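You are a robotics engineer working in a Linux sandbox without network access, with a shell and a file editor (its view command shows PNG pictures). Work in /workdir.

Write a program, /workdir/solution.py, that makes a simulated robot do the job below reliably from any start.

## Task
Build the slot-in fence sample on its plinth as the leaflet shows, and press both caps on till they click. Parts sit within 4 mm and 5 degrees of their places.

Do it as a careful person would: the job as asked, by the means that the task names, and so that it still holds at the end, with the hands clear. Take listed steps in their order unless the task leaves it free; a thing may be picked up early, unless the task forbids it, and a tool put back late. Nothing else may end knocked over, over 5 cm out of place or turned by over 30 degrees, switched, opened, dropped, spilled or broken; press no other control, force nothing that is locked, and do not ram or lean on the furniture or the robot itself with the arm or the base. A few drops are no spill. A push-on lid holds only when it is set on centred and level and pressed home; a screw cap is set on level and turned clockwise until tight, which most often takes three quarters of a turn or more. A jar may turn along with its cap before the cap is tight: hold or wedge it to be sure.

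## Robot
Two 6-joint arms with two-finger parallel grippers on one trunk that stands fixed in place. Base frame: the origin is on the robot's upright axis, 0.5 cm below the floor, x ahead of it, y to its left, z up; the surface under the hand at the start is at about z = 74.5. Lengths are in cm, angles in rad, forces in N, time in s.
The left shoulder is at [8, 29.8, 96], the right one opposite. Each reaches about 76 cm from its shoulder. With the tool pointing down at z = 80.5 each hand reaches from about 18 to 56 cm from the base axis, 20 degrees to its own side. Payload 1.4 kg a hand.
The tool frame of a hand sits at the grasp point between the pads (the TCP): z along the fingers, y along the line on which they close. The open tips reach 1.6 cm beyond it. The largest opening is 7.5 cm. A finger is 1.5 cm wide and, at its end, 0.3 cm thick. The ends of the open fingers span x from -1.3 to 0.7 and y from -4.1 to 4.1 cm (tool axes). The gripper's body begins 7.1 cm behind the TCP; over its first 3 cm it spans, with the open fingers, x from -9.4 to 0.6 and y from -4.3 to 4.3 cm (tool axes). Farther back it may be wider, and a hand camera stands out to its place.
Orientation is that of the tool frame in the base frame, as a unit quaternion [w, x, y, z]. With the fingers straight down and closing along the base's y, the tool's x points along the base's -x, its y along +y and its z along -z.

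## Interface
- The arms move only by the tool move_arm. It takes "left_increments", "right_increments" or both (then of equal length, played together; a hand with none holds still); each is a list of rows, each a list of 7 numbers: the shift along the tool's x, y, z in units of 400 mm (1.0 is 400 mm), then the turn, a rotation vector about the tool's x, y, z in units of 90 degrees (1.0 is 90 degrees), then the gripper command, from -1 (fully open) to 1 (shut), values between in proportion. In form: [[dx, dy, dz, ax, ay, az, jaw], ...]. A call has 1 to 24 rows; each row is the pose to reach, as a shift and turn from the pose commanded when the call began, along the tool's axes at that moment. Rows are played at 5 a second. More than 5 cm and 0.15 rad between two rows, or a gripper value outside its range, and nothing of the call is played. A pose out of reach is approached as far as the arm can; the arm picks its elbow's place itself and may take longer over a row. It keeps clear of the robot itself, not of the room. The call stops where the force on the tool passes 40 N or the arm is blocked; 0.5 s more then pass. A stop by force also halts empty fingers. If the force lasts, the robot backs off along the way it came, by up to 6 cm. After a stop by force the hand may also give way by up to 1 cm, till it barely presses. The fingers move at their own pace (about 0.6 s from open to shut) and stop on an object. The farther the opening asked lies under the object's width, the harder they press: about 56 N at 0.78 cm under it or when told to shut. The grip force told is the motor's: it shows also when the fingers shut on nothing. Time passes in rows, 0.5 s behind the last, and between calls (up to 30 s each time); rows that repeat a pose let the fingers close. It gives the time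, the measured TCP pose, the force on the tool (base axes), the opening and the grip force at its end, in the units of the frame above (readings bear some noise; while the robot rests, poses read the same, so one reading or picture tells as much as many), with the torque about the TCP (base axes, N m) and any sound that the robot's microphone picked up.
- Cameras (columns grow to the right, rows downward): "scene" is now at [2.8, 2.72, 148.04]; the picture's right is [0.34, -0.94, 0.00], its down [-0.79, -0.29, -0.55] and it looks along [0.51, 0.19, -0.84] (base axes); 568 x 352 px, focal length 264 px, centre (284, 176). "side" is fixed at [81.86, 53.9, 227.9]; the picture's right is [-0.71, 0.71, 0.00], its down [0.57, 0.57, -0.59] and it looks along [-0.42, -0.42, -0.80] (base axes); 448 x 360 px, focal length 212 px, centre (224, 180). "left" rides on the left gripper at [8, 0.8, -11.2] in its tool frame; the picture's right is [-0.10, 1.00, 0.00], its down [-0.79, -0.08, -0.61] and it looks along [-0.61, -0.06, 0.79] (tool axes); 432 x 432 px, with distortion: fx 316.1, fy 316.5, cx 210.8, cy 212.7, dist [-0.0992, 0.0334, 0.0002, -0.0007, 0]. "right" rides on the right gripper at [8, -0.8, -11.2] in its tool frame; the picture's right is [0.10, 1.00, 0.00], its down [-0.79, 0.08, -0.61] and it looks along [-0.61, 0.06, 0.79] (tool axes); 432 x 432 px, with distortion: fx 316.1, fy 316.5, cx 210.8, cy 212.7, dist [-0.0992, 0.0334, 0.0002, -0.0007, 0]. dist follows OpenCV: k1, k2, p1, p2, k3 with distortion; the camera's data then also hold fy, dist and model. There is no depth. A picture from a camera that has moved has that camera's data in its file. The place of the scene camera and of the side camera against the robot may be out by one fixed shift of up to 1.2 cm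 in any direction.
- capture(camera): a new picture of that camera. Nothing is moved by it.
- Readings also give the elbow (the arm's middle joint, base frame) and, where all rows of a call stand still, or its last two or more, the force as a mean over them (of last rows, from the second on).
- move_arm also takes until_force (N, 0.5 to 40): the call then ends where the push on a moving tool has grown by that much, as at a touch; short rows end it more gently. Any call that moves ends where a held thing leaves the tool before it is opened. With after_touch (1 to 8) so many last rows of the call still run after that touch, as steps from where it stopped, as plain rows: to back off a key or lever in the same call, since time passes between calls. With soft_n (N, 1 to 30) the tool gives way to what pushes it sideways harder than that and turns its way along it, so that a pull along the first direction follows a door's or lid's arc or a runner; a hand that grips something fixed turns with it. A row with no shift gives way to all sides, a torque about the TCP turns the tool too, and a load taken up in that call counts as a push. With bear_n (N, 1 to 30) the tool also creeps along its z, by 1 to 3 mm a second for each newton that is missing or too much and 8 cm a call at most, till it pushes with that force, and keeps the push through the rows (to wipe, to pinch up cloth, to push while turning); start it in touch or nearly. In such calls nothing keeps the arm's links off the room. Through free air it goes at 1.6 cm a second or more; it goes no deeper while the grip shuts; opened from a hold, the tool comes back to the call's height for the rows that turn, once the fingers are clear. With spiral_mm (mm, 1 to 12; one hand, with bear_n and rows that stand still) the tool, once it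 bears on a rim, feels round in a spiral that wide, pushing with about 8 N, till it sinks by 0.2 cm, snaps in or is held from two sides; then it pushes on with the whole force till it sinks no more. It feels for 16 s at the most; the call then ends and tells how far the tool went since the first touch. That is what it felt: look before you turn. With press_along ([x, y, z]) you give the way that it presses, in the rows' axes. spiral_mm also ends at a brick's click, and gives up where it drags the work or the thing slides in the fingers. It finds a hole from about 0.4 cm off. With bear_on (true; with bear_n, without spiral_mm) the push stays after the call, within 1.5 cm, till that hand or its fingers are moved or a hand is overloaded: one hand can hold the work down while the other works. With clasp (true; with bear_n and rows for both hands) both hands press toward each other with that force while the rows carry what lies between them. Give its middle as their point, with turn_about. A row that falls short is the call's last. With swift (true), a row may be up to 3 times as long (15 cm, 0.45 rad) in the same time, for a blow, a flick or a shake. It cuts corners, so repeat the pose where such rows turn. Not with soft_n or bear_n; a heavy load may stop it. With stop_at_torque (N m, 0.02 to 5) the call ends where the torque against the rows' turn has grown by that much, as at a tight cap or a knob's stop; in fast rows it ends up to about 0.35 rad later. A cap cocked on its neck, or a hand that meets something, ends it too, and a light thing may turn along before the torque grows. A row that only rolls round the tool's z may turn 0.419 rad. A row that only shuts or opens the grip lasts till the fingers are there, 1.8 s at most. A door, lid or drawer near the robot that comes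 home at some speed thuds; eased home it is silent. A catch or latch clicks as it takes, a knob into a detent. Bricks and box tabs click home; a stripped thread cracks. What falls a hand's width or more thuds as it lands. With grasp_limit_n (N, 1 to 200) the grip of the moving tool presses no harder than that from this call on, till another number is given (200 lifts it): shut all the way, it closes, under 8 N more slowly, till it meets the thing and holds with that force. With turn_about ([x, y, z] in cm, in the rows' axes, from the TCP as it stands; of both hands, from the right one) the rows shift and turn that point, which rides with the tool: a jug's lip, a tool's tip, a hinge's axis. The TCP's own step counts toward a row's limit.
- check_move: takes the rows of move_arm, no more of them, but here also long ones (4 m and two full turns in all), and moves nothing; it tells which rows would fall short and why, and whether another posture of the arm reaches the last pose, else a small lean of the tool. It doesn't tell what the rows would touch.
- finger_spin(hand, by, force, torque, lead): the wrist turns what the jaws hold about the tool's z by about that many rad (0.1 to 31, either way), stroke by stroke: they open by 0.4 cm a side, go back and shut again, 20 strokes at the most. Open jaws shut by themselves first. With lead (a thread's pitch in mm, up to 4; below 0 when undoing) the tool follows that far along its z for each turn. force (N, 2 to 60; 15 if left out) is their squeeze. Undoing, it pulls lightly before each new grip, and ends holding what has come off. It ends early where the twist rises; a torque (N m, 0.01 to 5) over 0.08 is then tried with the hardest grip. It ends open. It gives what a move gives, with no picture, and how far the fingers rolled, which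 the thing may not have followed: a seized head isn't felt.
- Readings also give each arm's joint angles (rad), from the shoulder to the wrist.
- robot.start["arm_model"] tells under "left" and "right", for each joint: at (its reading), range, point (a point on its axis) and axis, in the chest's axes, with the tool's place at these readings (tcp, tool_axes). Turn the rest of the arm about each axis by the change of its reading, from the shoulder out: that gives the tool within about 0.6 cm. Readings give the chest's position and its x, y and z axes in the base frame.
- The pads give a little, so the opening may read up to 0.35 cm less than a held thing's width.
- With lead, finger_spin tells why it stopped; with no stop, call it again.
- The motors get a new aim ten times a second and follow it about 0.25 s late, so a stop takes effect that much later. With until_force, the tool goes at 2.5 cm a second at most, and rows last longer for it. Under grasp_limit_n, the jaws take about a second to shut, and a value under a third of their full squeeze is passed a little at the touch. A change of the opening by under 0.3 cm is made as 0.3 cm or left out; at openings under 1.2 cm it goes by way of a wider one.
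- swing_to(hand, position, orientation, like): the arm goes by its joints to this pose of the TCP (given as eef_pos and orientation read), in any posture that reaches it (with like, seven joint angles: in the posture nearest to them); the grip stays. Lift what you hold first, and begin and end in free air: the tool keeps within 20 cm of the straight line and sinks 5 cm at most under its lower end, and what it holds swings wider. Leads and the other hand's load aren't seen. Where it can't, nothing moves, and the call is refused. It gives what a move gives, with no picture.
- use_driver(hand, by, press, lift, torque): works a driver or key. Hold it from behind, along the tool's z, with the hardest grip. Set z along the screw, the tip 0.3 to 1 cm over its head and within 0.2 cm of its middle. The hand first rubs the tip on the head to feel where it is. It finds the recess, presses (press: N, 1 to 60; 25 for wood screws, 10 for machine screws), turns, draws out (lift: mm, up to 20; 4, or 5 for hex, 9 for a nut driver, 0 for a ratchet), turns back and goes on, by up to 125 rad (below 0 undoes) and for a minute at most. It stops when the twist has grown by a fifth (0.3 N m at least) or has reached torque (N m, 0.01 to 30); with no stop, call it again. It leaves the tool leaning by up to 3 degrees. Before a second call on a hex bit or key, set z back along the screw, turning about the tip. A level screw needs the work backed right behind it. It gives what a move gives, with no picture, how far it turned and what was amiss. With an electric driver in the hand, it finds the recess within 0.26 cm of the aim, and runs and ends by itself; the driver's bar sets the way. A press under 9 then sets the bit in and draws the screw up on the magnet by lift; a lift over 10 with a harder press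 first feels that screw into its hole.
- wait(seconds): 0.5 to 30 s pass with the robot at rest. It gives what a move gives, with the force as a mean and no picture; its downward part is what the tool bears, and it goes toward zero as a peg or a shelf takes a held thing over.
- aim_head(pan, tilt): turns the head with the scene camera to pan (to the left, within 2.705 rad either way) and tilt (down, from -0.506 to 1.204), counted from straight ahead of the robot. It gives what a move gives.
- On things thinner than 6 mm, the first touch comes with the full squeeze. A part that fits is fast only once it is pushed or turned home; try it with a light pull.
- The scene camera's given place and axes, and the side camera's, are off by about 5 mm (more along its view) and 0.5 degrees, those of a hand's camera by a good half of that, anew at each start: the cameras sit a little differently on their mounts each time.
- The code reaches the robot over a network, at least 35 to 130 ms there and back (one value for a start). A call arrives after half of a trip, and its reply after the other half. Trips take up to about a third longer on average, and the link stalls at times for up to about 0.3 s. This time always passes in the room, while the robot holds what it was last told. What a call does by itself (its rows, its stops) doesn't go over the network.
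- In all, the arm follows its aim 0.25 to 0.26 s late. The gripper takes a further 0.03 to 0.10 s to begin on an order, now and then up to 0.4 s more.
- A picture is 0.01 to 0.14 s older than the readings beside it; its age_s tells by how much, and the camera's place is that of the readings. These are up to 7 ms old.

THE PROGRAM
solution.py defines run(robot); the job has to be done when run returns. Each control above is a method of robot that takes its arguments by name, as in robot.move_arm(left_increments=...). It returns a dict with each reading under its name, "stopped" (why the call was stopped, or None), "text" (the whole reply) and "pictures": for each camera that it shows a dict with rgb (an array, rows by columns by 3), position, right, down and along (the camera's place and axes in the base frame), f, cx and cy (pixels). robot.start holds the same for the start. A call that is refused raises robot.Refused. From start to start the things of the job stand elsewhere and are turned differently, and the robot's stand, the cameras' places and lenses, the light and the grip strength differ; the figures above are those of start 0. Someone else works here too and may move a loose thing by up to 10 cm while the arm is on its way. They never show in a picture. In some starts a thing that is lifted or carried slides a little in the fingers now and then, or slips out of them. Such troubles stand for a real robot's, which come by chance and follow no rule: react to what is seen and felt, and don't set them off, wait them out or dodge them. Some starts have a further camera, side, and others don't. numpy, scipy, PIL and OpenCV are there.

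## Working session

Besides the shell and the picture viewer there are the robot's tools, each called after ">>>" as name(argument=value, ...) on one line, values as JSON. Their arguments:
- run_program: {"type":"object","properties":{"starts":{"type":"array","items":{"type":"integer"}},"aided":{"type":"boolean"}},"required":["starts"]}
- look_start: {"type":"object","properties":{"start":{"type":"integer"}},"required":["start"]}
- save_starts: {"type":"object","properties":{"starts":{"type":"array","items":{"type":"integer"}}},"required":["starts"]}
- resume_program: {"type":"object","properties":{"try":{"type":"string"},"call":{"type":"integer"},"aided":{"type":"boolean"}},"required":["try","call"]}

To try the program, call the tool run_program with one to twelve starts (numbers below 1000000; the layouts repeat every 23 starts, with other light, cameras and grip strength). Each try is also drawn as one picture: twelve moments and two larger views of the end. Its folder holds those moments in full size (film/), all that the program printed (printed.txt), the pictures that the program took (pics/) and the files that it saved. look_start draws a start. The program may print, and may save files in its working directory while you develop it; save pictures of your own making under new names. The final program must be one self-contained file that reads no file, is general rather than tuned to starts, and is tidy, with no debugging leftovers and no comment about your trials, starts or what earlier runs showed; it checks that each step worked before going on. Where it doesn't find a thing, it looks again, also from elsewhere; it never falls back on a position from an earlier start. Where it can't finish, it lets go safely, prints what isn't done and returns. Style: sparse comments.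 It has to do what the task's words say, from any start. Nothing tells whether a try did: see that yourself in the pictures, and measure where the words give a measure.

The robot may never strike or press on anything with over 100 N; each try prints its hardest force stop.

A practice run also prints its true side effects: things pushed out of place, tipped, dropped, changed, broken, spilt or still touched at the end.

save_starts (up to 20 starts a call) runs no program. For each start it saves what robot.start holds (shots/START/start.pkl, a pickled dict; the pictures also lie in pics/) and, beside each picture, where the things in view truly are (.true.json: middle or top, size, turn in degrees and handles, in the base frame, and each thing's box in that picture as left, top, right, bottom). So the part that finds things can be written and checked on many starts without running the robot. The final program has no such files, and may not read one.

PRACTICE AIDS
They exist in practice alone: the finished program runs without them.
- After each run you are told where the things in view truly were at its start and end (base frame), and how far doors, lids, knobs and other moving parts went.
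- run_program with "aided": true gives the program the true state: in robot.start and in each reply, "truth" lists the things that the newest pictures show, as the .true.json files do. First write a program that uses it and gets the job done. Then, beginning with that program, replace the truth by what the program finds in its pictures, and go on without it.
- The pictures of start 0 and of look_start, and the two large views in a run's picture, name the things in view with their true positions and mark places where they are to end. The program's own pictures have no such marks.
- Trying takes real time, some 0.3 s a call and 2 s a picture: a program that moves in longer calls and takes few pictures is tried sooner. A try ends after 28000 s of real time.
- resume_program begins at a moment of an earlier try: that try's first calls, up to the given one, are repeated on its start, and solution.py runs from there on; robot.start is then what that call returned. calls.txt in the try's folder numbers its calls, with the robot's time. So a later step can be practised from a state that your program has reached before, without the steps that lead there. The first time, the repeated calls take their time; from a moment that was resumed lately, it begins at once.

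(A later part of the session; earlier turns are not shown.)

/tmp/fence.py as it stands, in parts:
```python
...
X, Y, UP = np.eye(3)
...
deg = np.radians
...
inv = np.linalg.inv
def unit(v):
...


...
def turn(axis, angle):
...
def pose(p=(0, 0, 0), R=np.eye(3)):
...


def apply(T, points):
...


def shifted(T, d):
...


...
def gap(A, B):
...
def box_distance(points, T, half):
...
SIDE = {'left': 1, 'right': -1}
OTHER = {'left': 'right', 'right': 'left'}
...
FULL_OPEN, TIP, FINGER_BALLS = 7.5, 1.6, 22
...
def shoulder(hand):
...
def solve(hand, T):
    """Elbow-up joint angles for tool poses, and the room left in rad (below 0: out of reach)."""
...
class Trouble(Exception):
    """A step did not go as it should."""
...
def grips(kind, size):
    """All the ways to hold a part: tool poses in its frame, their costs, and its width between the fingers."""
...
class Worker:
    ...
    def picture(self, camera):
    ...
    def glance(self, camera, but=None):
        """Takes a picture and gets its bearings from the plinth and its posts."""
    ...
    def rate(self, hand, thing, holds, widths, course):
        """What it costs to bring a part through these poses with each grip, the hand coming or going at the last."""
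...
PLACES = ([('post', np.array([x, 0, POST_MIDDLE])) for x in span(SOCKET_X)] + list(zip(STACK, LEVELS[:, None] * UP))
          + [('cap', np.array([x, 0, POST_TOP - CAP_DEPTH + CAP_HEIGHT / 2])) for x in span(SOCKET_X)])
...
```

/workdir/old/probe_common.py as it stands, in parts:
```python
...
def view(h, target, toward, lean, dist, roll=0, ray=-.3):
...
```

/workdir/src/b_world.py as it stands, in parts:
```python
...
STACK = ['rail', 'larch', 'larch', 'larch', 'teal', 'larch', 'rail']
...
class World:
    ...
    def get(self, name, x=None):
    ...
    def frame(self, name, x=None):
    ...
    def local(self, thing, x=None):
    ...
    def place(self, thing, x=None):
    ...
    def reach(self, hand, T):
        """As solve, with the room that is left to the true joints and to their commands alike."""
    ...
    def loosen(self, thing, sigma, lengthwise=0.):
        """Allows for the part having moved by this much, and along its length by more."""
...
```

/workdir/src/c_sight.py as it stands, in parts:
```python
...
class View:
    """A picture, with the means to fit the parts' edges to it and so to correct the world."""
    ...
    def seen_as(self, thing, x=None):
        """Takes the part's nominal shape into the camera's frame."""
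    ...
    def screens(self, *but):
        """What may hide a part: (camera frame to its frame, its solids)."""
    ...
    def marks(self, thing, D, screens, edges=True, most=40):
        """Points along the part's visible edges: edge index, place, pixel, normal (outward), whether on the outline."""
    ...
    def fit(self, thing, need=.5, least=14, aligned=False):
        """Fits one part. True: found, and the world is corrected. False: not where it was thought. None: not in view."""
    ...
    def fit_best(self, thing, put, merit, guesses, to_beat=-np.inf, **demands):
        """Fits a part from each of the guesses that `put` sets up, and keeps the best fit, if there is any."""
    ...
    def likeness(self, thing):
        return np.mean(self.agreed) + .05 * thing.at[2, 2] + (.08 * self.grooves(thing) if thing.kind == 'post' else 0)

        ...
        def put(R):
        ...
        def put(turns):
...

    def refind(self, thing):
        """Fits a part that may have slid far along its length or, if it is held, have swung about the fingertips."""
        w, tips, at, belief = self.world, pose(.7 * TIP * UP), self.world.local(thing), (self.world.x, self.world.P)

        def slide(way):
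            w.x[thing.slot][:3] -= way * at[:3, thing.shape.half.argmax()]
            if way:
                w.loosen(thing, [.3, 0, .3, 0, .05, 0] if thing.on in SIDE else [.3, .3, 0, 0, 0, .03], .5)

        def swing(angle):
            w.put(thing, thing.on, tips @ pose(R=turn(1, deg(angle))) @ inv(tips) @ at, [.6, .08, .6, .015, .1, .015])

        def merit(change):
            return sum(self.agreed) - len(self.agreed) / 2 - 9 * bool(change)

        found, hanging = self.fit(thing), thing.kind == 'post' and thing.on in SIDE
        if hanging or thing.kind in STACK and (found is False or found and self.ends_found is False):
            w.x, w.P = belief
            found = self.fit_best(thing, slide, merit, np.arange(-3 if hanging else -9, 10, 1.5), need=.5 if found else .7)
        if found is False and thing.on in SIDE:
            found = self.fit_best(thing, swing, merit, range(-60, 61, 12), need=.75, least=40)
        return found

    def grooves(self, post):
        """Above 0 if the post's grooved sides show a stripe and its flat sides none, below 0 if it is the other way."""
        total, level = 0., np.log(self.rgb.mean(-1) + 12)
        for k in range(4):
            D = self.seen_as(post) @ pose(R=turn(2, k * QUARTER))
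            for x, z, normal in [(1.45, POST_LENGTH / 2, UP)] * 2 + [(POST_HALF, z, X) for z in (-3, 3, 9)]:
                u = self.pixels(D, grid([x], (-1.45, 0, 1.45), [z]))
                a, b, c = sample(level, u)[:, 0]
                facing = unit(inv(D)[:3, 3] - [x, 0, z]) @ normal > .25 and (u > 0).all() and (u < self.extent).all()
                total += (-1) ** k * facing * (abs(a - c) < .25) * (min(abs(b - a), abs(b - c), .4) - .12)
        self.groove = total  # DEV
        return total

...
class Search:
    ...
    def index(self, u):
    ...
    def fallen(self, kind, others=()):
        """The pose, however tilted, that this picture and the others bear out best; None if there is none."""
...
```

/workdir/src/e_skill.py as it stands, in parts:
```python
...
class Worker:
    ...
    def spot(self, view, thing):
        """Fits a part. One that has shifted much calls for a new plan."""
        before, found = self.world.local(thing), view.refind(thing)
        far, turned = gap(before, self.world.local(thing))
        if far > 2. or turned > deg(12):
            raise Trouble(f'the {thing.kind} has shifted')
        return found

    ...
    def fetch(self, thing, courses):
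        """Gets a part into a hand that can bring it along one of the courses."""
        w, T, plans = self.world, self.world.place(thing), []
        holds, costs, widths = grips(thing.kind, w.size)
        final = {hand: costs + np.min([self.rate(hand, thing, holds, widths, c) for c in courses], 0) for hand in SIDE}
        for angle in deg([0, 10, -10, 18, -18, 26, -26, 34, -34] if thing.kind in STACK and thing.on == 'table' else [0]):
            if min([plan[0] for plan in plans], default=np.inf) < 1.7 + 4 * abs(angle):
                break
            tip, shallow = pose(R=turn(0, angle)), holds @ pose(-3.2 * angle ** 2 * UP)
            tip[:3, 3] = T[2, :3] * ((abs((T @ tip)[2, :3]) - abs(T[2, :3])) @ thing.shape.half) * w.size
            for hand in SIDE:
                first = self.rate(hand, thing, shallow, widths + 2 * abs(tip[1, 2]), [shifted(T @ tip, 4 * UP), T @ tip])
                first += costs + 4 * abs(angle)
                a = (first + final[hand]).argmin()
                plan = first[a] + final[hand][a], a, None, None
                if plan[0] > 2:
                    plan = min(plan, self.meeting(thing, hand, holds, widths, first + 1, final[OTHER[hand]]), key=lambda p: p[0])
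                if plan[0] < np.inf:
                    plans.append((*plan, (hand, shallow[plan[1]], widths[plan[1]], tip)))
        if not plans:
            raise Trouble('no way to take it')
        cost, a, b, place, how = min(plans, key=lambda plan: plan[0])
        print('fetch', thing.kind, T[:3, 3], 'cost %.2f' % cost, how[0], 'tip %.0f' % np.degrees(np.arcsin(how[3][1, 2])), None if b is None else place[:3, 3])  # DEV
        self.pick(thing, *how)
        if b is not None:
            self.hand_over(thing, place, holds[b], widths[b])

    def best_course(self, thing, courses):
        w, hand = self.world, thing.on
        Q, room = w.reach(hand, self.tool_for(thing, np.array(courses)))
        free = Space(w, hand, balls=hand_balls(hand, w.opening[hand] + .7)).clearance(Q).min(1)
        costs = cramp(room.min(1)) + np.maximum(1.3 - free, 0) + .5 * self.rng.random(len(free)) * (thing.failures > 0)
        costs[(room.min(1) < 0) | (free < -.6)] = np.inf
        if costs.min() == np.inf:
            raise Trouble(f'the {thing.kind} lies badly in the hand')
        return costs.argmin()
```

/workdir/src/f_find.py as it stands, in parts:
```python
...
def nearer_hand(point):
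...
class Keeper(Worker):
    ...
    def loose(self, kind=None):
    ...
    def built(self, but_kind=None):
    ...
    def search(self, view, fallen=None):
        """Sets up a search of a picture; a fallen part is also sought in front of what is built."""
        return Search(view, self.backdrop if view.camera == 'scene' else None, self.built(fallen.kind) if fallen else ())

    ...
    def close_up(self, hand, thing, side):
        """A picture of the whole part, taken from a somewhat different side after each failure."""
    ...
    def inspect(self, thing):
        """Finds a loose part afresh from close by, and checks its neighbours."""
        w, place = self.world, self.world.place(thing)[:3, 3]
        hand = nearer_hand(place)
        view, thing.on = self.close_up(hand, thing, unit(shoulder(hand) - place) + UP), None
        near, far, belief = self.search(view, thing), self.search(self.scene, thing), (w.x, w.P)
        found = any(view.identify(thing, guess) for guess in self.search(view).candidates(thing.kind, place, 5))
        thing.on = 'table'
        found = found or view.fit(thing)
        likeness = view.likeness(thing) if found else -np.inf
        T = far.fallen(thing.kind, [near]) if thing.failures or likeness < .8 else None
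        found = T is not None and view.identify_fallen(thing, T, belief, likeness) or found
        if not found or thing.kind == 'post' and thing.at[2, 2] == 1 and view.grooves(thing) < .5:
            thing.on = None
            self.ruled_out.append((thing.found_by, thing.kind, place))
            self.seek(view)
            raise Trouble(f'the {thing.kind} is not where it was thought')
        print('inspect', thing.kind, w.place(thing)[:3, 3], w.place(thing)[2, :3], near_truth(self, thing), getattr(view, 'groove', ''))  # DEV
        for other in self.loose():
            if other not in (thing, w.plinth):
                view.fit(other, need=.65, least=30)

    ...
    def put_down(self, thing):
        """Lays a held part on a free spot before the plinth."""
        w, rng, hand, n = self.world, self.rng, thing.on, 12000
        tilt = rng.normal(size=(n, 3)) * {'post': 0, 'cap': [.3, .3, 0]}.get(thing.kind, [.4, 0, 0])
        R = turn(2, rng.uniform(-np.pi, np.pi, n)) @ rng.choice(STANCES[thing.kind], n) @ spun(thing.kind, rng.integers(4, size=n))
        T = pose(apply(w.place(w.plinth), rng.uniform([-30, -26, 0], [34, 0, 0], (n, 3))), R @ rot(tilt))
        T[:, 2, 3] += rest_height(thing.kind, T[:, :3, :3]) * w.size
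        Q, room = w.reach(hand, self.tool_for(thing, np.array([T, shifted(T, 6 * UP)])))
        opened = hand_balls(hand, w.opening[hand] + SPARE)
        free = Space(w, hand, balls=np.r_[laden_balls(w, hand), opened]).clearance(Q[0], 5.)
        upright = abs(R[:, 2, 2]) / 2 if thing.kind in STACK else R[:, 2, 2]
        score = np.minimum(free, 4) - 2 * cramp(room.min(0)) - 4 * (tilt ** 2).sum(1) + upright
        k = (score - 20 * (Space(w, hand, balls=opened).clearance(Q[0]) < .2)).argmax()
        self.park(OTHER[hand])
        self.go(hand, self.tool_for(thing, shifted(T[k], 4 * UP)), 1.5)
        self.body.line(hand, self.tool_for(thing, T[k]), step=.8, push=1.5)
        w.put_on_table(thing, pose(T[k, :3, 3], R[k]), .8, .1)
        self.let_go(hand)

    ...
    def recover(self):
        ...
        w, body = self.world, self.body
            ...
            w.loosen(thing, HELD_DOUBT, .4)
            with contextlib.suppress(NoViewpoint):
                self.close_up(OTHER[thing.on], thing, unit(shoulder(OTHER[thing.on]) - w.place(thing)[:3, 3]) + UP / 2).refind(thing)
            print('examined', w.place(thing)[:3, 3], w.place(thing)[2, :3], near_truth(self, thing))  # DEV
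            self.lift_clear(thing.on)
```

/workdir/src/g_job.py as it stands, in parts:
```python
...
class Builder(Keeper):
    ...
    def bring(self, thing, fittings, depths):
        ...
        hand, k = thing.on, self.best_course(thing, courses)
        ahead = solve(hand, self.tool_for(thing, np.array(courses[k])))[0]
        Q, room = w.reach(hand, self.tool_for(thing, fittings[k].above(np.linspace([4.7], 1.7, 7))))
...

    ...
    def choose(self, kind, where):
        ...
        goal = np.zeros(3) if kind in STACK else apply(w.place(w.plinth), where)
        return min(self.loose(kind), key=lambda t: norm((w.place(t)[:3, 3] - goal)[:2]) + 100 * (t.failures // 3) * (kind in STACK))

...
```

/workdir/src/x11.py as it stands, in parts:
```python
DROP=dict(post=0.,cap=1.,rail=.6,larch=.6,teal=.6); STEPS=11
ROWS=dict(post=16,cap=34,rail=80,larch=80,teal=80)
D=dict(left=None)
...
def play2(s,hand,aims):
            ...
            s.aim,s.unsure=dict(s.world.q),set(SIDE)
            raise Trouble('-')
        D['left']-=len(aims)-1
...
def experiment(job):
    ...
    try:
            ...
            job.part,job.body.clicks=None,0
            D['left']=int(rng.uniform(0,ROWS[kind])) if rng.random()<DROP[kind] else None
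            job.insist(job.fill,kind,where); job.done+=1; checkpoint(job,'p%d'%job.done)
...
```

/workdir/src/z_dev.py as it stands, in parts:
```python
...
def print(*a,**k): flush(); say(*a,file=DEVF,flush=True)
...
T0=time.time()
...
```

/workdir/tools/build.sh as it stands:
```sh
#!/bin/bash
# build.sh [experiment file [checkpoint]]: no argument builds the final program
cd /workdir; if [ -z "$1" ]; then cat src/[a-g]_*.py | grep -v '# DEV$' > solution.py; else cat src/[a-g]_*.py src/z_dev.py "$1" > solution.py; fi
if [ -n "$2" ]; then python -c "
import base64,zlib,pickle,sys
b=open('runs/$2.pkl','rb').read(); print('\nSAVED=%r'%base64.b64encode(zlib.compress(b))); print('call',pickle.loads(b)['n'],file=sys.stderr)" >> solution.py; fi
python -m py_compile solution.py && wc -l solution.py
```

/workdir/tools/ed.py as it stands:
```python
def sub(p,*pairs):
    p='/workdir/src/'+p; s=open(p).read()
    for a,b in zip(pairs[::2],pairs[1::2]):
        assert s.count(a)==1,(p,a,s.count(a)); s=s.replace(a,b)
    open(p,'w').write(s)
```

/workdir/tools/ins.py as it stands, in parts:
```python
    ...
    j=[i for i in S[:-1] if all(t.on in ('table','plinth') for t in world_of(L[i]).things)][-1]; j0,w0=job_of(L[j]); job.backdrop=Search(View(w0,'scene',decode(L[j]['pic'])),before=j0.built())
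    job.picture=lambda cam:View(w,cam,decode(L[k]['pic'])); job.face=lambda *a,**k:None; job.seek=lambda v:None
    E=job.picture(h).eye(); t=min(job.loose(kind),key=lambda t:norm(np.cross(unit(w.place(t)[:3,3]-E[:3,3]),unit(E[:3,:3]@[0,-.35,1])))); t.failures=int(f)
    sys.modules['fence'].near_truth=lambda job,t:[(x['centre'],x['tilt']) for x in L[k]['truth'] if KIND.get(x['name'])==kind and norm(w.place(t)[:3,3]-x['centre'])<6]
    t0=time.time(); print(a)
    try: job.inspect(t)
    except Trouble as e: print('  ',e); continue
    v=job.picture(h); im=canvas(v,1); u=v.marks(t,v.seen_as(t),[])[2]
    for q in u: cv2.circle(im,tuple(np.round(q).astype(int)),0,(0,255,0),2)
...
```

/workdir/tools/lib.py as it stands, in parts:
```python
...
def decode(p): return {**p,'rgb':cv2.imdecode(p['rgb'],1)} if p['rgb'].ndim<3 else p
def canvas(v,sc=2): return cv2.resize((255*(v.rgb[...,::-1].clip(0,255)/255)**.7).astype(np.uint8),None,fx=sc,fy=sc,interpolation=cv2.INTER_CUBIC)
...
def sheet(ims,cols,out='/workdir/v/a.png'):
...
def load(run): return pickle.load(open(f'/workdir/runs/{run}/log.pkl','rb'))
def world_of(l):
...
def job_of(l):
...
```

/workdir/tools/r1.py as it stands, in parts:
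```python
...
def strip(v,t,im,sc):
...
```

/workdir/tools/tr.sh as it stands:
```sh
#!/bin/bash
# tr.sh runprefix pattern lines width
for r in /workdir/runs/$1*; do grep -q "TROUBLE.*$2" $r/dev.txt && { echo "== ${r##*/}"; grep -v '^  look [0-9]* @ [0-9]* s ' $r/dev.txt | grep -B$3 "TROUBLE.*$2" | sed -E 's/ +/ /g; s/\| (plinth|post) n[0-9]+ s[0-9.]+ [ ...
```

View /workdir/v/a.png

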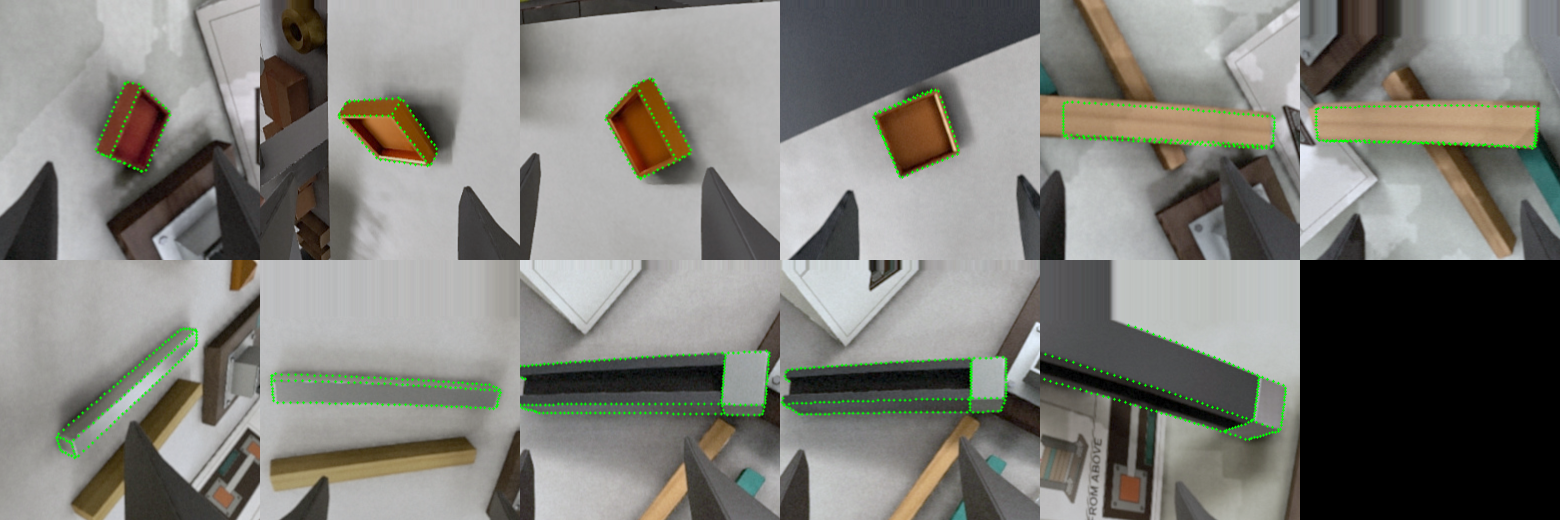

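```bash
cd /workdir/tools && export OMP_NUM_THREADS=1; python - <<'E'
from ed import sub
sub('f_find.py',"self.built(fallen.kind) if fallen else ())","[fallen, *self.built(fallen.kind)] if fallen else ())",
"""        hand = nearer_hand(place)
        view, thing.on""","""        hand, far = nearer_hand(place), self.search(self.scene, thing)
        view, thing.on""",
"near, far, belief = self.search(view, thing), self.search(self.scene, thing), (w.x, w.P)","near, belief = self.search(view, thing), (w.x, w.P)")
E
python - <<'E'
s=open('ins.py').read()
s=s.replace("job.face=lambda *a,**k:None;","q1=dict(w.q); job.face=lambda *a,**k:w.q.update(q1);").replace("    t0=time.time(); print(a)","    w.q.update(world_of(L[S[-1]]).q); print(a)")
open('ins.py','w').write(s)
E
python ins.py 034_start12:132:cap:1 034_start11:131:cap:1 034_start12:72:larch:1 034_start12:75:larch:1 034_start15:39:rail:1 033_start3:25:post:1
cat > rf3.py <<'E'
from lib import *
# false alarms of refind in take/watch looks
import re,io,contextlib
from multiprocessing import Pool
def one(run):
    L=load(run)['looks']; out=[]; n=0; t0=time.time()
    for k,l in enumerate(L):
        if l['cam']=='scene' or L[k-1]['cam']=='scene' or k<30: continue
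        notes=' '.join(l['notes']).split('| ')[1:]; own=[x for x in notes if x.split()[0].strip('!') in STACK]
        if not own or '!' not in own[0]: continue
        job,w=job_of(l); held=[t for t in w.things if t.on in SIDE and t.on!=l['cam']]; kind=own[0].split()[0].strip('!')
        near=[t for t in job.loose(kind) if box_distance(w.frame(l['cam'])[:3,3],w.place(t),t.shape.half)<15]
        if not held+near: continue
        t=(held+sorted(near,key=lambda t:box_distance(apply(w.frame(l['cam']),6*UP),w.place(t),t.shape.half)))[0]
        job.picture=lambda cam:View(w,cam,decode(l['pic'])); v=job.glance(l['cam']); T0=w.local(t); r=v.refind(t); far,tu=gap(T0,w.local(t)); n+=1
        if not r or far>1.2 or tu>.1: out.append('%s:%d %s %s %s %.1f %.0f'%(run,k,t.kind,t.on,r,far,np.degrees(tu)))
    return out+['(%d, %.0fs)'%(n,time.time()-t0)]
with Pool(2) as P:
    for o in P.map(one,[r for r in sorted(os.listdir('../runs')) if r[:3] in sys.argv[1:]]): print(' | '.join(o))
E
python rf3.py 034 029
```

```text
034_start12:132:cap:1
  fallen cap 2 0.82 [51.255 41.601 73.595] [-0.399  0.002 -0.917]
inspect cap [51.038 41.6   73.818] [ 0.     0.393 -0.92 ] [([51.3, 40.9, 74.3], 157)] 
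034_start11:131:cap:1
inspect cap [ 55.94  -36.373  74.853] [-0.     0.393 -0.919] [([56.2, -37.2, 75.0], 157)] 
034_start12:72:larch:1
  fallen larch 2 0.47 [49.559 43.015 76.158] [-0.101 -0.88  -0.464]
inspect larch [49.742 43.001 76.724] [-0.006 -0.954 -0.301] [([49.8, 42.2, 77.0], 90), ([49.2, 47.7, 74.7], 0)] 
034_start12:75:larch:1
  fallen larch 2 0.45 [49.861 43.049 75.686] [ 0.084  0.847 -0.524]
inspect larch [49.939 43.248 75.727] [ 0.036  0.901 -0.432] [([49.8, 42.2, 77.0], 90), ([49.2, 47.7, 74.7], 0)] 
034_start15:39:rail:1
  fallen rail 2 0.77 [ 49.206 -16.3    74.458] [ 0.049 -0.018  0.999]
inspect rail [ 49.129 -16.607  74.367] [-0. -0.  1.] [([49.7, -15.8, 74.7], 0)] 
033_start3:25:post:1
  fallen post 2 0.51 [66.951 41.631 78.813] [ 0.01   0.949 -0.314]
inspect post [65.364 41.461 75.424] [ 1. -0.  0.] [([66.1, 40.5, 77.1], 97)] 0.7598065921664239
(4, 13s)
(5, 12s)
029_start48:39 rail right True 4.4 4 | 029_start48:107 rail right True 1.3 2 | (7, 20s)
(0, 0s)
(3, 8s)
029_start51:37 rail left True 1.0 13 | (7, 22s)
029_start52:37 rail table False 0.0 0 | 029_start52:77 larch left True 3.0 1 | (5, 17s)
(6, 15s)
(4, 5s)
029_start55:37 rail table False 0.0 0 | 029_start55:65 larch right True 7.5 0 | 029_start55:71 larch right True 4.9 1 | (6, 19s)
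(1, 3s)
029_start59:38 rail right True 7.2 2 | 029_start59:39 rail right True 0.4 18 | 029_start59:40 rail right True 0.2 17 | (5, 14s)
034_start10:36 rail table False 0.0 0 | (3, 8s)
034_start11:58 larch table True 1.5 0 | (5, 16s)
034_start12:73 larch table False 0.0 0 | 034_start12:76 larch table True 1.6 1 | (9, 28s)
(3, 9s)
034_start14:38 rail right True 4.5 1 | 034_start14:106 rail table True 6.4 11 | (6, 23s)
(5, 10s)
034_start16:37 rail table True 7.7 1 | 034_start16:38 rail right True 7.7 1 | 034_start16:39 rail right True 7.7 1 | 034_start16:79 larch left True 0.9 8 | (5, 13s)
034_start17:101 rail table True 3.0 1 | (4, 13s)
034_start18:47 larch table False 0.0 0 | (4, 11s)
034_start19:73 larch table True 6.3 5 | 034_start19:102 larch right True 3.1 1 | (9, 23s)
```

```bash
cd /workdir/tools && export OMP_NUM_THREADS=1; cat > rf4.py <<'E'
from lib import *
ims=[]
for a in sys.argv[1:]:
    run,k=a.split(':'); k=int(k); run=run[:3]+'_start'+run[4:]; l=load(run)['looks'][k]
    notes=' '.join(l['notes']).split('| ')[1:]; own=[x for x in notes if x.split()[0].strip('!') in STACK]
    job,w=job_of(l); held=[t for t in w.things if t.on in SIDE and t.on!=l['cam']]; kind=own[0].split()[0].strip('!')
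    t=(held+sorted(job.loose(kind),key=lambda t:box_distance(apply(w.frame(l['cam']),6*UP),w.place(t),t.shape.half)))[0]
    job.picture=lambda cam:View(w,cam,decode(l['pic'])); v=job.glance(l['cam']); T0=w.local(t); im=canvas(v,1)
    for q in v.marks(t,v.seen_as(t),v.screens(t))[2]: cv2.circle(im,tuple(np.round(q).astype(int)),0,(0,0,255),2)
    r=v.refind(t); far,tu=gap(T0,w.local(t)); print(a,r,'%.1f'%far,[int(m) for g,m in getattr(v,'tried',[])][:13])
    for q in v.marks(t,v.seen_as(t),v.screens(t))[2]: cv2.circle(im,tuple(np.round(q).astype(int)),0,(0,255,0),2)
    cv2.putText(im,a,(3,22),0,.8,(0,255,255),2); ims.append(im[:340])
sheet(ims,5)
E
python rf4.py 029_48:39 029_52:77 029_55:65 029_55:71 029_59:38 034_14:38 034_14:106 034_17:101 034_19:73 034_19:102
```

```text
029_48:39 True 4.4 [-10, -8, -12, -6, 5, 10, 25, 28, 27, 30, 28, 14, 14]
029_52:77 True 3.0 [-10, -9, -3, -6, 0, 0, 0, 0, -2, -11, -5, -5, -4]
029_55:65 True 7.5 [-17, -17, -15, -14, -14, -13, -2, -7, -3, -4, -2, -5, -3]
029_55:71 True 4.9 [1, 4, 2, 4, 7, 2, 4, 3, 0, -14, -14, -15, -18]
029_59:38 True 7.2 [-4, -2, -2, -4, 0, 0, 0, 0, 0, -6, 0, -7, -5]
034_14:38 True 4.5 [5, 8, 11, 23, 8, 20, 22, 8, 5, 3, -6, -8, -8]
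034_14:106 True 6.4 [11, -30, 22, 23, 24, 25, -5, 27, 29, 16, 22, -6, -10]
034_17:101 True 3.0 [-5, -2, 11, 22, 26, -12, 5, -8, -2, -5, -6, -6, -7]
034_19:73 True 6.3 [0, 1, 2, -5, -4, -6, 1, -11, -12, -16, -26, -42, -36]
034_19:102 True 3.1 [8, 0, 1, 6, 18, 12, 17, 5, -6, -6, -8, -16, -16]
```

View /workdir/v/a.png

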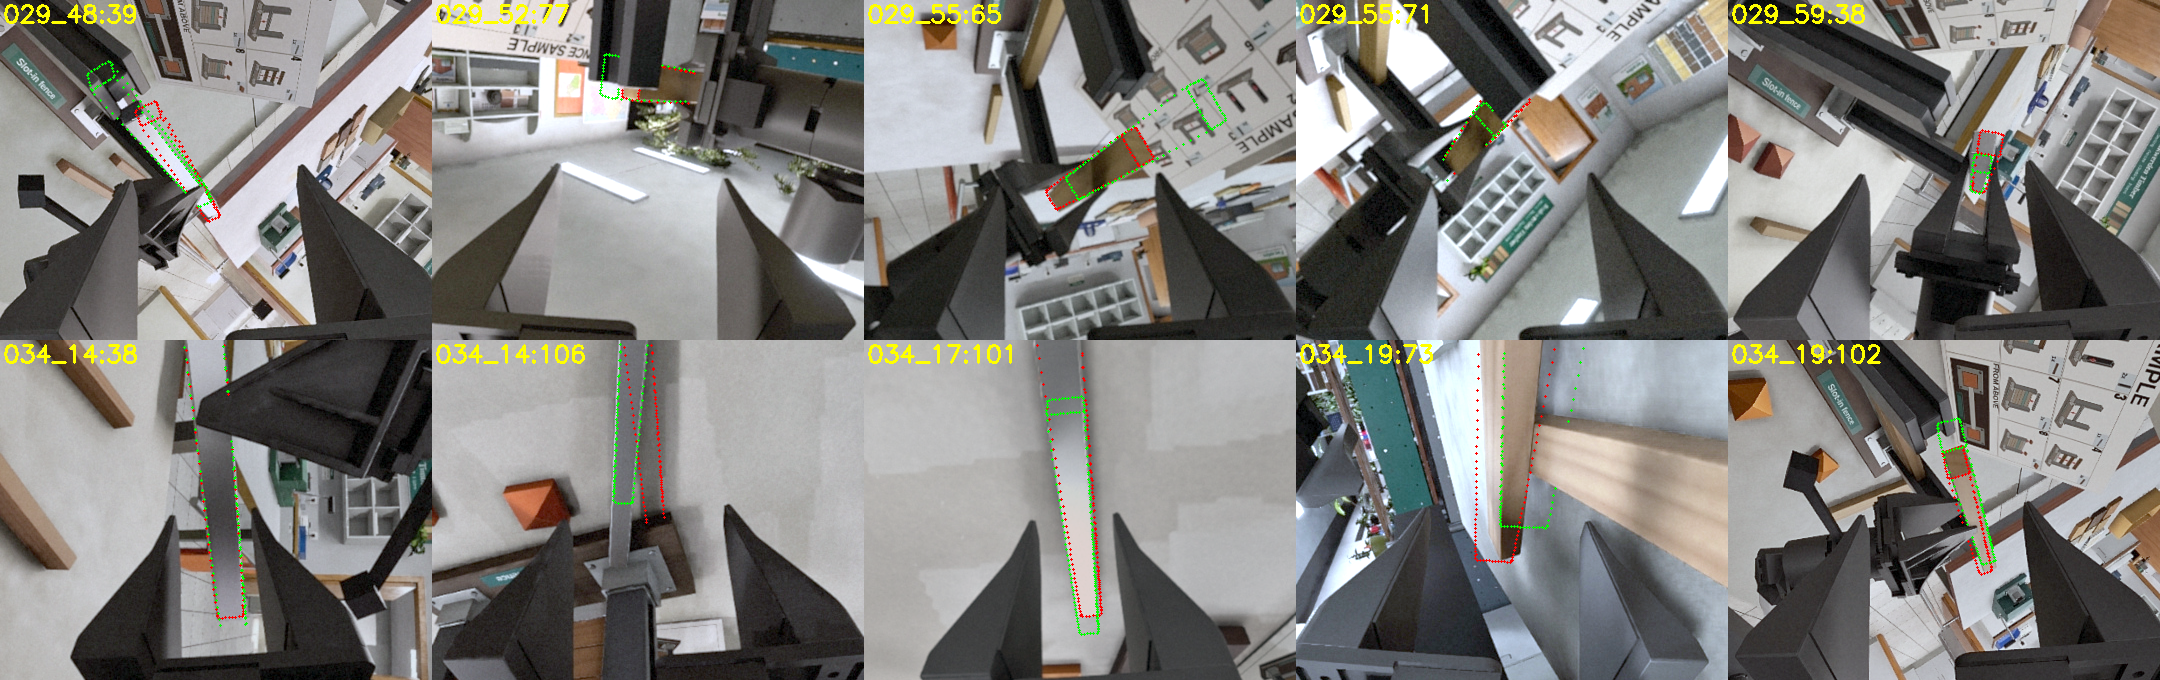

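```bash
cd /workdir/tools && export OMP_NUM_THREADS=1; python - <<'E'
from ed import sub
s=open('../src/c_sight.py').read()
a=s.index('    def refind'); b=s.index('    def grooves')
s=s[:a]+'''    def refind(self, thing, in_full_view=False):
        """Fits a held part, which may have swung about the fingertips or have slid far along its length."""
        w, tips, at = self.world, pose(.7 * TIP * UP), self.world.local(thing)

        def slide(way):
            w.x[thing.slot][:3] -= way * at[:3, thing.shape.half.argmax()]
            w.loosen(thing, np.array([.3, 0, .3, 0, .05, 0]) * bool(way), .5 * bool(way))

        def swing(angle):
            w.put(thing, thing.on, tips @ pose(R=turn(1, deg(angle))) @ inv(tips) @ at, [.6, .08, .6, .015, .1, .015])

        def merit(change):
            return sum(self.agreed) - len(self.agreed) / 2 - 9 * bool(change) + 20 * bool(in_full_view and self.ends_found)

        ways = range(-2, 7) if thing.kind == 'post' else range(-6, 7) if in_full_view and thing.kind in STACK else ()
        found = self.fit_best(thing, slide, merit, 1.5 * np.array(ways)) if ways else self.fit(thing)
        return self.fit_best(thing, swing, merit, range(-60, 61, 12), need=.75, least=40) if found is False else found

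'''+s[b:]
open('../src/c_sight.py','w').write(s)
sub('e_skill.py',"before, found = self.world.local(thing), view.refind(thing)","before, found = self.world.local(thing), view.refind(thing) if thing.on in SIDE else view.fit(thing)",
"if far > 2. or turned > deg(12):\n            raise Trouble(f'the {thing.kind} has shifted')","if thing.on in SIDE and (far > 2. or turned > deg(12)):\n            raise Trouble(f'the {thing.kind} has shifted in the fingers')",
"One that has shifted much calls","One that has shifted in the fingers calls")
sub('f_find.py',"""            with contextlib.suppress(NoViewpoint):
                self.close_up(OTHER[thing.on], thing, unit(shoulder(OTHER[thing.on]) - w.place(thing)[:3, 3]) + UP / 2).refind(thing)
""","""            eye, T = OTHER[thing.on], w.place(thing)
            side, along = unit(shoulder(eye) - T[:3, 3]) + UP / 2, T[:3, thing.shape.half.argmax()]
            with contextlib.suppress(NoViewpoint):
                self.close_up(eye, thing, 1.5 * unit(side - .8 * (side @ along) * along)).refind(thing, in_full_view=True)
""")
E
sed -i 's/r=v.refind(t);/r=v.refind(t,True);/' rf4.py; python rf4.py 034_16:39 034_12:82 034_15:130
f(){ grep -A$3 "DROP cap $2" ../runs/034_start$1/dev.txt | grep -v -E "anchor|press|look [0-9]+ @ [0-9]+ s" | sed -E 's/ +/ /g; s/\| (plinth|post) n[0-9]+ s[0-9.]+ [0-9.]+ z[0-9]+( \+!? n[0-9]+ s[0-9.]+ [0-9.]+ z[0-9]+)?/P/g; s/([0-9]\.[0-9])[0-9]([] ])/\1\2/g; s/off mm //; s/ deg / /' | cut -c1-140; };  echo == 14; f 14 491 50 | tail -n +3; echo == 15; f 15 587 62 | tail -n +3
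```

```text
034_16:39 True 7.7 [8, -8, -6, -2, -11, -3, 19, 8, 17, 19, 29, 63, 53]
034_12:82 True 0.2 [34, 13, 12, 7, 30, 35, 78, 58, 14, -9, -12, -11, -12]
034_15:130 True 0.6 [0, -19, -8, -4, -5, 37, 50, 38, 32, 16, 8, 9, 5]
== 14
TROUBLE -
 look 122 @ 500 l P | cap! n106 s4.1 0.2 z5 | cap! n64 s20.3 0.3 z8
 look 124 @ 504 l P P | cap n76 s24.0 0.7 z0
 seek cap [36.3 22.2 75.1] 0.8 table [-0. -0. 1.]
 look 125 @ 506 l P | cap n110 s32.0 0.8 z0
inspect cap [36.0 22.4 75.1] [-0. 0. 1.] true [37.5, 22.3, 75.4] y-150.0 t157 
fetch cap [36.0 22.4 75.1] cost 0.9 left tip -0 None
 look 126 @ 508 l P P P | cap n79 s3.6 0.5 z4
 look 127 @ 510 l P | cap n102 s5.3 0.5 z1
 took cap left off [-0.1 0.1 -0.0] opening 4.8 4.844366598696421
low [ 1. -1. 0.] grip left [-0. 0.6 -0.7 0. -0.8 0.5]
 look 128 @ 519 r P P + n81 s6.8 0.9 z1 | cap n49 s4.9 0.6 z6
 obs True 0.1 [-0.7 -6.1 0.6] [1.4 0.6 0.2]
 look 129 @ 522 r P P | cap! n76 s2.1 0.3 z1 | cap! n97 s9.7 0.3 z16 | cap! n91 s10.1 0.3 z8 | cap! n68 s10.5 0.6 z10 | cap! n62 s10.7 0.6 z
 obs True 0.1 [-0.1 0.0 0.4 ] [ 0.0 -0.1 0.0]
 start [ 0.2 -0.3 1.0] [0.3 0. 0.3]
 entered -0.1 [-1.1 7.1 0.1] [ 2.0 -0.4 0.2]
 look 130 @ 525 r P P | cap! n56 s2.1 0.2 z2
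DEPTH cap -0.1 [-1.3 7.3 0.1] [ 2.1 -0.4 0.2 ] true [57.0, 24.8, 101.6] y-82.0 t158
TROUBLE the cap did not go in
 look 131 @ 530 r P P | cap n47 s2.6 0.5 z2
examined [ 56.1 25.3 101.5] [0.0 0.0 1. ] true [57.2, 24.8, 101.6] y-81.0 t158
low [-1. -1. 0.] grip left [ 0.0 0.6 -0.7 0.0 -0.2 0.3]
 look 133 @ 539 r P | cap! n47 s3.8 0.4 z2 | cap! n52 s9.7 0.4 z1 | cap! n47 s9.6 0.4 z13 | cap! n47 s9.6 0.6 z9 | cap! n47 s9.6 0.7 z4 | ca
 obs False 0.2 [ 0.4 -0.8 0.8 ] [ 0.1 -0. 0.1]
 look 134 @ 542 r P | cap! n75 s3.9 0.3 z2 | cap! n93 s10.5 0.3 z6 | cap! n92 s11.0 0.3 z6 | cap! n86 s11.4 0.3 z5 | cap! n75 s11.7 0.5 z7 |
 obs False 0.2 [-0.2 0.9 -0.1] [ 0.0 -0.0 -0.1]
TROUBLE the cap is not made out over its place
 look 135 @ 546 r P P | cap n46 s4.0 0.8 z3
examined [ 54.5 25.6 103.2] [0.1 0.1 0.9] true [55.6, 25.1, 103.5] y-79.0 t164
 look 137 @ 555 r P P | cap n109 s34.5 1.0 z0
inspect cap [42.1 4.3 75.1] [-0. -0. 1.] true [43.1, 3.9, 75.5] y-104.0 t0 
fetch cap [42.1 4.3 75.1] cost 0.9 left tip -0 None
 look 138 @ 558 l P | cap n95 s4.4 1.0 z2
 look 139 @ 560 l P | cap n101 s5.3 1.0 z2
 took cap left off [-0. -0.1 -0.0] opening 4.7 4.845147706858491
low [-1. -1. 0.] grip left [-0. -0.6 -0.7 -0. 0.7 0.5]
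 look 140 @ 569 r P | cap n48 s4.6 0.7 z0
 obs True 0.1 [-0.4 -0.4 0.4] [-0.0 -0.0 -0.0]
 look 141 @ 572 r P | cap n71 s2.5 0.9 z2
 obs True 0.0 [-0.3 0. 0.1] [-0.0 0.4 -0.1]
 start [-0.7 -0.6 2.0] [-0.3 0.1 -0.1]
== 15
TROUBLE -
 seek cap [43.2 23.5 74.5] 0.6 table [-0. 0. 1.]
 look 141 @ 598 l P P | cap n104 s38.2 0.5 z0
 fallen cap 2 0.8 0.5 [42.8 23.3 75.3] [0.3 0.0 0.9]
inspect cap [42.7 23.4 75.4] [ 0.4 -0.0 0.9] true [42.9, 23.4, 74.8] y-45.0 t157 
fetch cap [42.7 23.4 75.4] cost 2.0 left tip -0 None
 look 142 @ 600 l P P | cap n56 s3.4 0.8 z1
 look 143 @ 602 l P | cap n71 s4.8 0.8 z0
 took cap left off [-0.0 0.1 0.1] opening 4.2 4.391407029406239
low [-1. 1. 0.] grip left [-0.7 -0. -0.6 1.9 0. 0.3]
 look 144 @ 610 r P P | cap! n48 s4.1 0.3 z1 | cap! n52 s8.8 0.3 z19 | cap! n56 s8.9 0.6 z14 | cap! n54 s8.9 0.5 z5 | cap! n52 s8.9 0.6 z4 |
 obs False 0.2 [-0.7 -0.5 0.1] [ 0.2 -0.2 0.7]
 look 145 @ 613 r P P | cap n55 s4.3 0.8 z2
 obs True 0.1 [-0.4 -0.4 -0.0] [ 0.3 2.2 -0.5]
 start [-0.9 0.1 -0.5] [ 0.0 -0.0 0.0]
 entered -0.8 [-4.3 10.4 6.7] [ 1.8 2.2 -1.2]
 look 146 @ 616 r P P | cap n59 s2.2 0.5 z1
DEPTH cap -0.9 [-2.3 9.5 7.8 ] [ 2.5 2.6 -1.8] true [53.0, 23.6, 98.3] y-83.0 t177
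TROUBLE the cap did not go in
 look 147 @ 620 r P | cap n45 s2.5 0.9 z2
examined [53.0 23.0 99.0] [-0.0 0.0 1. ] true [53.1, 23.5, 98.3] y-83.0 t177
low [1. 1. 0.] grip left [-0.7 -0.0 -0.6 2.1 0.0 0.5]
 look 149 @ 630 r P | cap n40 s3.6 0.8 z2
 obs True 0.2 [-2.4 0.7 1.7 ] [-0.0 -1.2 0.1]
 look 150 @ 633 r P P | cap n73 s2.7 0.7 z3
 obs True 0.0 [0.2 0.7 0.0] [-0.6 -0.6 0.4]
 start [ 0.6 -0.2 -0.9] [ 0.0 -0.3 -0.1]
 entered -1.1 [-6.4 -2.5 9.7] [0.4 3. 0.9]
 look 151 @ 636 r P P | cap n76 s2.7 0.5 z1
DEPTH cap -1.1 [-5.7 -3.3 9.9] [0.1 2.8 0.4] true [52.9, 25.2, 98.5] y-80.0 t177
TROUBLE the cap did not go in
 look 152 @ 641 r P P | cap n43 s2.4 0.8 z1
examined [52.9 24.7 99.3] [-0.0 -0. 1. ] true [52.9, 25.1, 98.5] y-80.0 t178
 look 154 @ 652 l | cap n100 s33.8 0.5 z0
inspect cap [40.2 40.7 74.5] [ 0. -0. 1.] true [39.7, 40.4, 74.8] y-22.0 t157 
fetch cap [40.2 40.7 74.5] cost 1.3 left tip -0 None
 look 155 @ 654 l | cap! n78 s4.6 0.3 z15
TROUBLE the cap is not where it was
 look 157 @ 659 l | cap! n98 s34.0 0.2 z1 | cap! n98 s4.9 0.4 z2 | cap! n98 s34.2 0.3 z1
 seek cap [39.9 40.7 74.5] 0.5 None None
 seek cap [40.1 41.2 74.5] 0.4 None None
TROUBLE the cap is not where it was thought
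 seek cap [39.8 40.7 74.5] 0.7 table [-0. 0. 1.]
 look 159 @ 665 l P | cap n102 s32.3 0.5 z0
 fallen cap 2 0.8 0.6 [39.4 40.8 75.5] [-0.4 -0.0 0.8]
inspect cap [39.3 40.4 74.6] [ 0.3 -0. -0.9] true [39.7, 40.4, 74.8] y-22.0 t157 
fetch cap [39.3 40.4 74.6] cost 4.6 left tip -0 [42.5 1.6 94.5]
 look 160 @ 667 l P | cap n52 s3.9 0.8 z1
 look 161 @ 669 l | cap n71 s5.2 0.8 z0
 took cap left off [-0.0 -0.1 -0.1] opening 4.2 4.3916704981570955
```

```bash
cd /workdir/tools && export OMP_NUM_THREADS=1; python - <<'E'
s=open('ins.py').read()
s=s.replace("    v=job.picture(h); im","""    def stop(*a): raise KeyError
    job.pick=stop; n=len([x for x in w.things if x.on=='plinth'])
    try: {'post':job.set_post,'cap':job.press_cap}.get(kind,job.slide_in)(t,PLACES[n][1])
    except Trouble as e: print('  ',e)
    except KeyError: pass
    v=job.picture(h); im""")
open('ins.py','w').write(s)
E
python ins.py 034_start12:132:cap:1 034_start11:131:cap:1 034_start17:121:cap:1 034_start14:125:cap:1 034_start15:141:cap:1 034_start15:154:cap:1 034_start14:137:cap:1 034_start13:116:cap:0| cut -c1-140
```

```text
034_start12:132:cap:1
  fallen cap 2 0.82 [51.255 41.601 73.595] [-0.399  0.002 -0.917]
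inspect cap [51.038 41.6   73.818] [ 0.     0.393 -0.92 ] [([51.3, 40.9, 74.3], 157)] 
   no way to take it
034_start11:131:cap:1
inspect cap [ 55.94  -36.373  74.853] [-0.     0.393 -0.919] [([56.2, -37.2, 75.0], 157)] 
fetch cap [ 55.94  -36.373  74.853] cost 2.51 right tip -0 [ 36.322 -10.369  89.52 ]
034_start17:121:cap:1
  fallen cap 2 0.51 [21.076 14.405 76.533] [-0.259  0.591  0.764]
inspect cap [20.283 13.881 74.985] [ 0.     0.393 -0.92 ] [([19.8, 14.4, 75.0], 157)] 
   no way to take it
034_start14:125:cap:1
inspect cap [36.291 22.591 75.043] [-0.     0.393 -0.92 ] [([37.5, 22.3, 75.4], 157)] 
fetch cap [36.291 22.591 75.043] cost 2.48 right tip -0 [41.705 25.258 87.09 ]
034_start15:141:cap:1
  fallen cap 2 0.84 [42.809 23.445 75.406] [ 0.01  -0.374  0.928]
inspect cap [42.786 23.434 75.445] [-0.008 -0.393  0.919] [([42.9, 23.4, 74.8], 157)] 
fetch cap [42.786 23.434 75.445] cost 2.02 left tip -0 None
034_start15:154:cap:1
inspect cap [39.544 40.378 74.474] [ 0.     0.393 -0.92 ] [([39.7, 40.4, 74.8], 157)] 
fetch cap [39.544 40.378 74.474] cost 4.71 left tip -0 [ 36.864 -11.605  84.863]
034_start14:137:cap:1
  fallen cap 2 0.87 [41.949  4.153 75.69 ] [0.032 0.092 0.995]
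inspect cap [42.131  4.3   75.155] [ 0. -0.  1.] [([43.1, 3.9, 75.5], 0)] 
fetch cap [42.131  4.3   75.155] cost 0.90 left tip -0 None
034_start13:116:cap:0
inspect cap [48.363 11.383 73.294] [ 0. -0.  1.] [([47.7, 12.6, 74.1], 0)] 
fetch cap [48.363 11.383 73.294] cost 1.29 left tip -0 None
```

```bash
cd /workdir/tools && export OMP_NUM_THREADS=1; python - <<'E'
from ed import sub
sub('c_sight.py',"np.mean(self.agreed) + .05 * thing.at[2, 2] +","np.mean(self.agreed) + .05 * (thing.at[2, 2] == 1) +")
s=open('ins.py').read()
s=s.replace("    except Trouble as e: print('  ',e)\n    except KeyError","""    except Trouble as e:
        print('  ',e); T=w.place(t); holds,costs,widths=grips(kind,w.size)
        for hand in SIDE:
            tools=np.array([shifted(T,4*UP),T])[:,None]@holds; Q,room=w.reach(hand,np.r_[tools,tools[-1:]@pose(-5*UP)]); ok=room.min(0)>.03
            r=job.rate(hand,t,holds,widths,[shifted(T,4*UP),T]); print(hand,'reach',ok.sum(),'down',(ok&(tools[1][:,2,2]<-.5)).sum(),'free',np.isfinite(r).sum(),[holds[a][:3,2].round(1).tolist() for a in np.argsort(r)[:np.isfinite(r).sum()][:4]])
    except KeyError""")
open('ins.py','w').write(s)
E
python ins.py 034_start12:132:cap:1  034_start17:121:cap:1  034_start15:141:cap:1 | cut -c1-170
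```

```text
034_start12:132:cap:1
  fallen cap 2 0.82 [51.255 41.601 73.595] [-0.399  0.002 -0.917]
inspect cap [51.038 41.6   73.818] [ 0.     0.393 -0.92 ] [([51.3, 40.9, 74.3], 157)] 
   no way to take it
left reach 65 down 50 free 24 [[0.0, -0.6, 0.8], [0.0, -0.6, 0.8], [0.0, -0.9, 0.5], [0.0, -0.9, 0.5]]
right reach 0 down 0 free 0 []
034_start17:121:cap:1
  fallen cap 2 0.51 [21.076 14.405 76.533] [-0.259  0.591  0.764]
inspect cap [20.283 13.881 74.985] [ 0.     0.393 -0.92 ] [([19.8, 14.4, 75.0], 157)] 
   no way to take it
left reach 80 down 71 free 0 []
right reach 22 down 19 free 0 []
034_start15:141:cap:1
  fallen cap 2 0.84 [42.809 23.445 75.406] [ 0.01  -0.374  0.928]
inspect cap [42.619 23.154 74.489] [-0.     0.393 -0.919] [([42.9, 23.4, 74.8], 157)] 
fetch cap [42.619 23.154 74.489] cost 3.62 right tip -0 [39.981 -4.566 92.995]
```

```bash
cd /workdir/tools && export OMP_NUM_THREADS=1; python - <<'E'
from ed import sub
sub('e_skill.py','''        """Gets a part into a hand that can bring it along one of the courses."""''','''        """Gets a part into a hand that can bring it along one of the courses or, failing that, into any hand."""''',
'''                a = (first + final[hand]).argmin()
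                plan = first[a] + final[hand][a], a, None, None
''','''                direct = first + np.minimum(final[hand], 9.)
                plan = direct.min(), direct.argmin(), None, None
''',"raise Trouble('no way to take it')","raise Trouble(f'there is no way to take the {thing.kind}')",
'''        if costs.min() == np.inf:
            raise Trouble(f'the {thing.kind} lies badly in the hand')
        return costs.argmin()
''','''        return costs.argmin() if costs.min() < np.inf else None
''')
sub('g_job.py','''        ahead = solve(hand''','''        if k is None:
            self.put_down(thing)
            raise Trouble(f'the {thing.kind} lay badly in the hand')
        ahead = solve(hand''',"(t.failures // 3) * (kind in STACK)","(t.failures // 3) * (kind != 'post')")
sub('f_find.py',"- 4 * (tilt ** 2).sum(1) + upright\n","- 4 * (tilt ** 2).sum(1) + upright - .03 * abs(T[:, 1, 3])\n")
E
python ins.py 034_start12:132:cap:1 | cut -c1-170; ./tr.sh 034_start19 'larch' 4 170; ./tr.sh 034_start17 'not in its' 8 170;  grep -h "^down" ../runs/034*/dev.txt | awk '{d=$2-$3; if(d>1) n++; t++} END{print n,t}'; grep -h behind ../runs/034*/dev.txt | sort -k2 -n | tail -3
```

```text
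034_start12:132:cap:1
  fallen cap 2 0.82 [51.255 41.601 73.595] [-0.399  0.002 -0.917]
inspect cap [51.038 41.6   73.818] [ 0.     0.393 -0.92 ] [([51.3, 40.9, 74.3], 157)] 
fetch cap [51.038 41.6   73.818] cost 9.05 left tip -0 None
== 034_start19
 anchor left True 1.4 0.032
 anchor right True 0.7 0.018
 look 49 @ 201 r | larch n92 s3.7 0.9 z15 +! n16 s5.1 0.5 z0
examined [35.7 -6.9 77.0] [-0. 0. 1.] true [36.0, -6.7, 75.3] y-67.0 t0
TROUBLE the larch lies badly in the hand
--
 fallen larch 2 0.5 0.0 [31.3 21.7 76.2] [-0.0 -0.9 -0.3]
inspect larch [31.1 21.1 76.4] [-0.0 -0.3 0.9] true [31.7, 21.4, 76.2] y-17.0 t90 
fetch larch [31.1 21.1 76.4] cost 1.1 right tip -0 None
 look 73 @ 296 r | larch! n57 s9.2 0.5 z22
TROUBLE the larch is not where it was
--
fetch larch [31.5 22. 75.6] cost 1.7 right tip 10 None
 look 76 @ 309 r | larch n82 s5.3 0.7 z2 +! n12 s5.6 0.6 z1
 look 77 @ 311 r | larch n87 s8.0 0.7 z2 +! n18 s6.2 0.5 z1
 took larch right off [-0.0 -0.0 -0.1] opening 3.2 2.927299915449012
TROUBLE the grip missed the larch
== 034_start17
 obs True 0.0 [ 1.1 0.5 -0.5] [-0.0 -0.1 -0.0]
 start [ 0.4 1.1 -1.3] [-0.2 -0.1 0.0]
 entered 2.2 [ 3.8 -0.1 -25.7] [-1.3 -1.6 -0.1]
 look 72 @ 296 l P | larch n66 s2.6 0.9 z2
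DEPTH larch 2.4 [ 3.3 -0.6 -27.7] [-1.4 -1.8 -0.2] true [60.5, 7.4, 97.7] y-92.0 t2
down 4.8 4.6 [-0.2 -2.4 1.5] [-0.0 -0.1 0.2]
down 1.2 1.2 [-0.7 -0.5 0.1] [ 0.0 -0.1 -0.0]
 look 73 @ 304 l P P P | larch! n99 s1.6 0.5 z0 | larch! n99 s11.0 0.5 z0
TROUBLE the larch is not in its place
3 170
  behind 1.20 0.027
  behind 1.21 0.025
```

```bash
cd /workdir && python - <<'E'
s=open('src/x11.py').read()
s=s.replace("DROP=dict(post=0.,cap=1.,rail=.6,larch=.6,teal=.6); STEPS=11","DROP=dict(post=0.,cap=1.,rail=.6,larch=.6,teal=.6); STEPS=11; PLACES[2:9]=[]")
s=s.replace("            raise Trouble('-')","            D['n']-=1; D['left']=22 if D['n'] else None\n            raise Trouble('-')")
s=s.replace("D['left']=int(rng.uniform(0,ROWS[kind]))","D['n']=2; D['left']=int(rng.uniform(12,ROWS[kind]))")
s=s.replace("TRIES=7","TRIES=8")
open('src/x12.py','w').write(s)
E
tools/build.sh src/x12.py
```

```text
2011 solution.py
```

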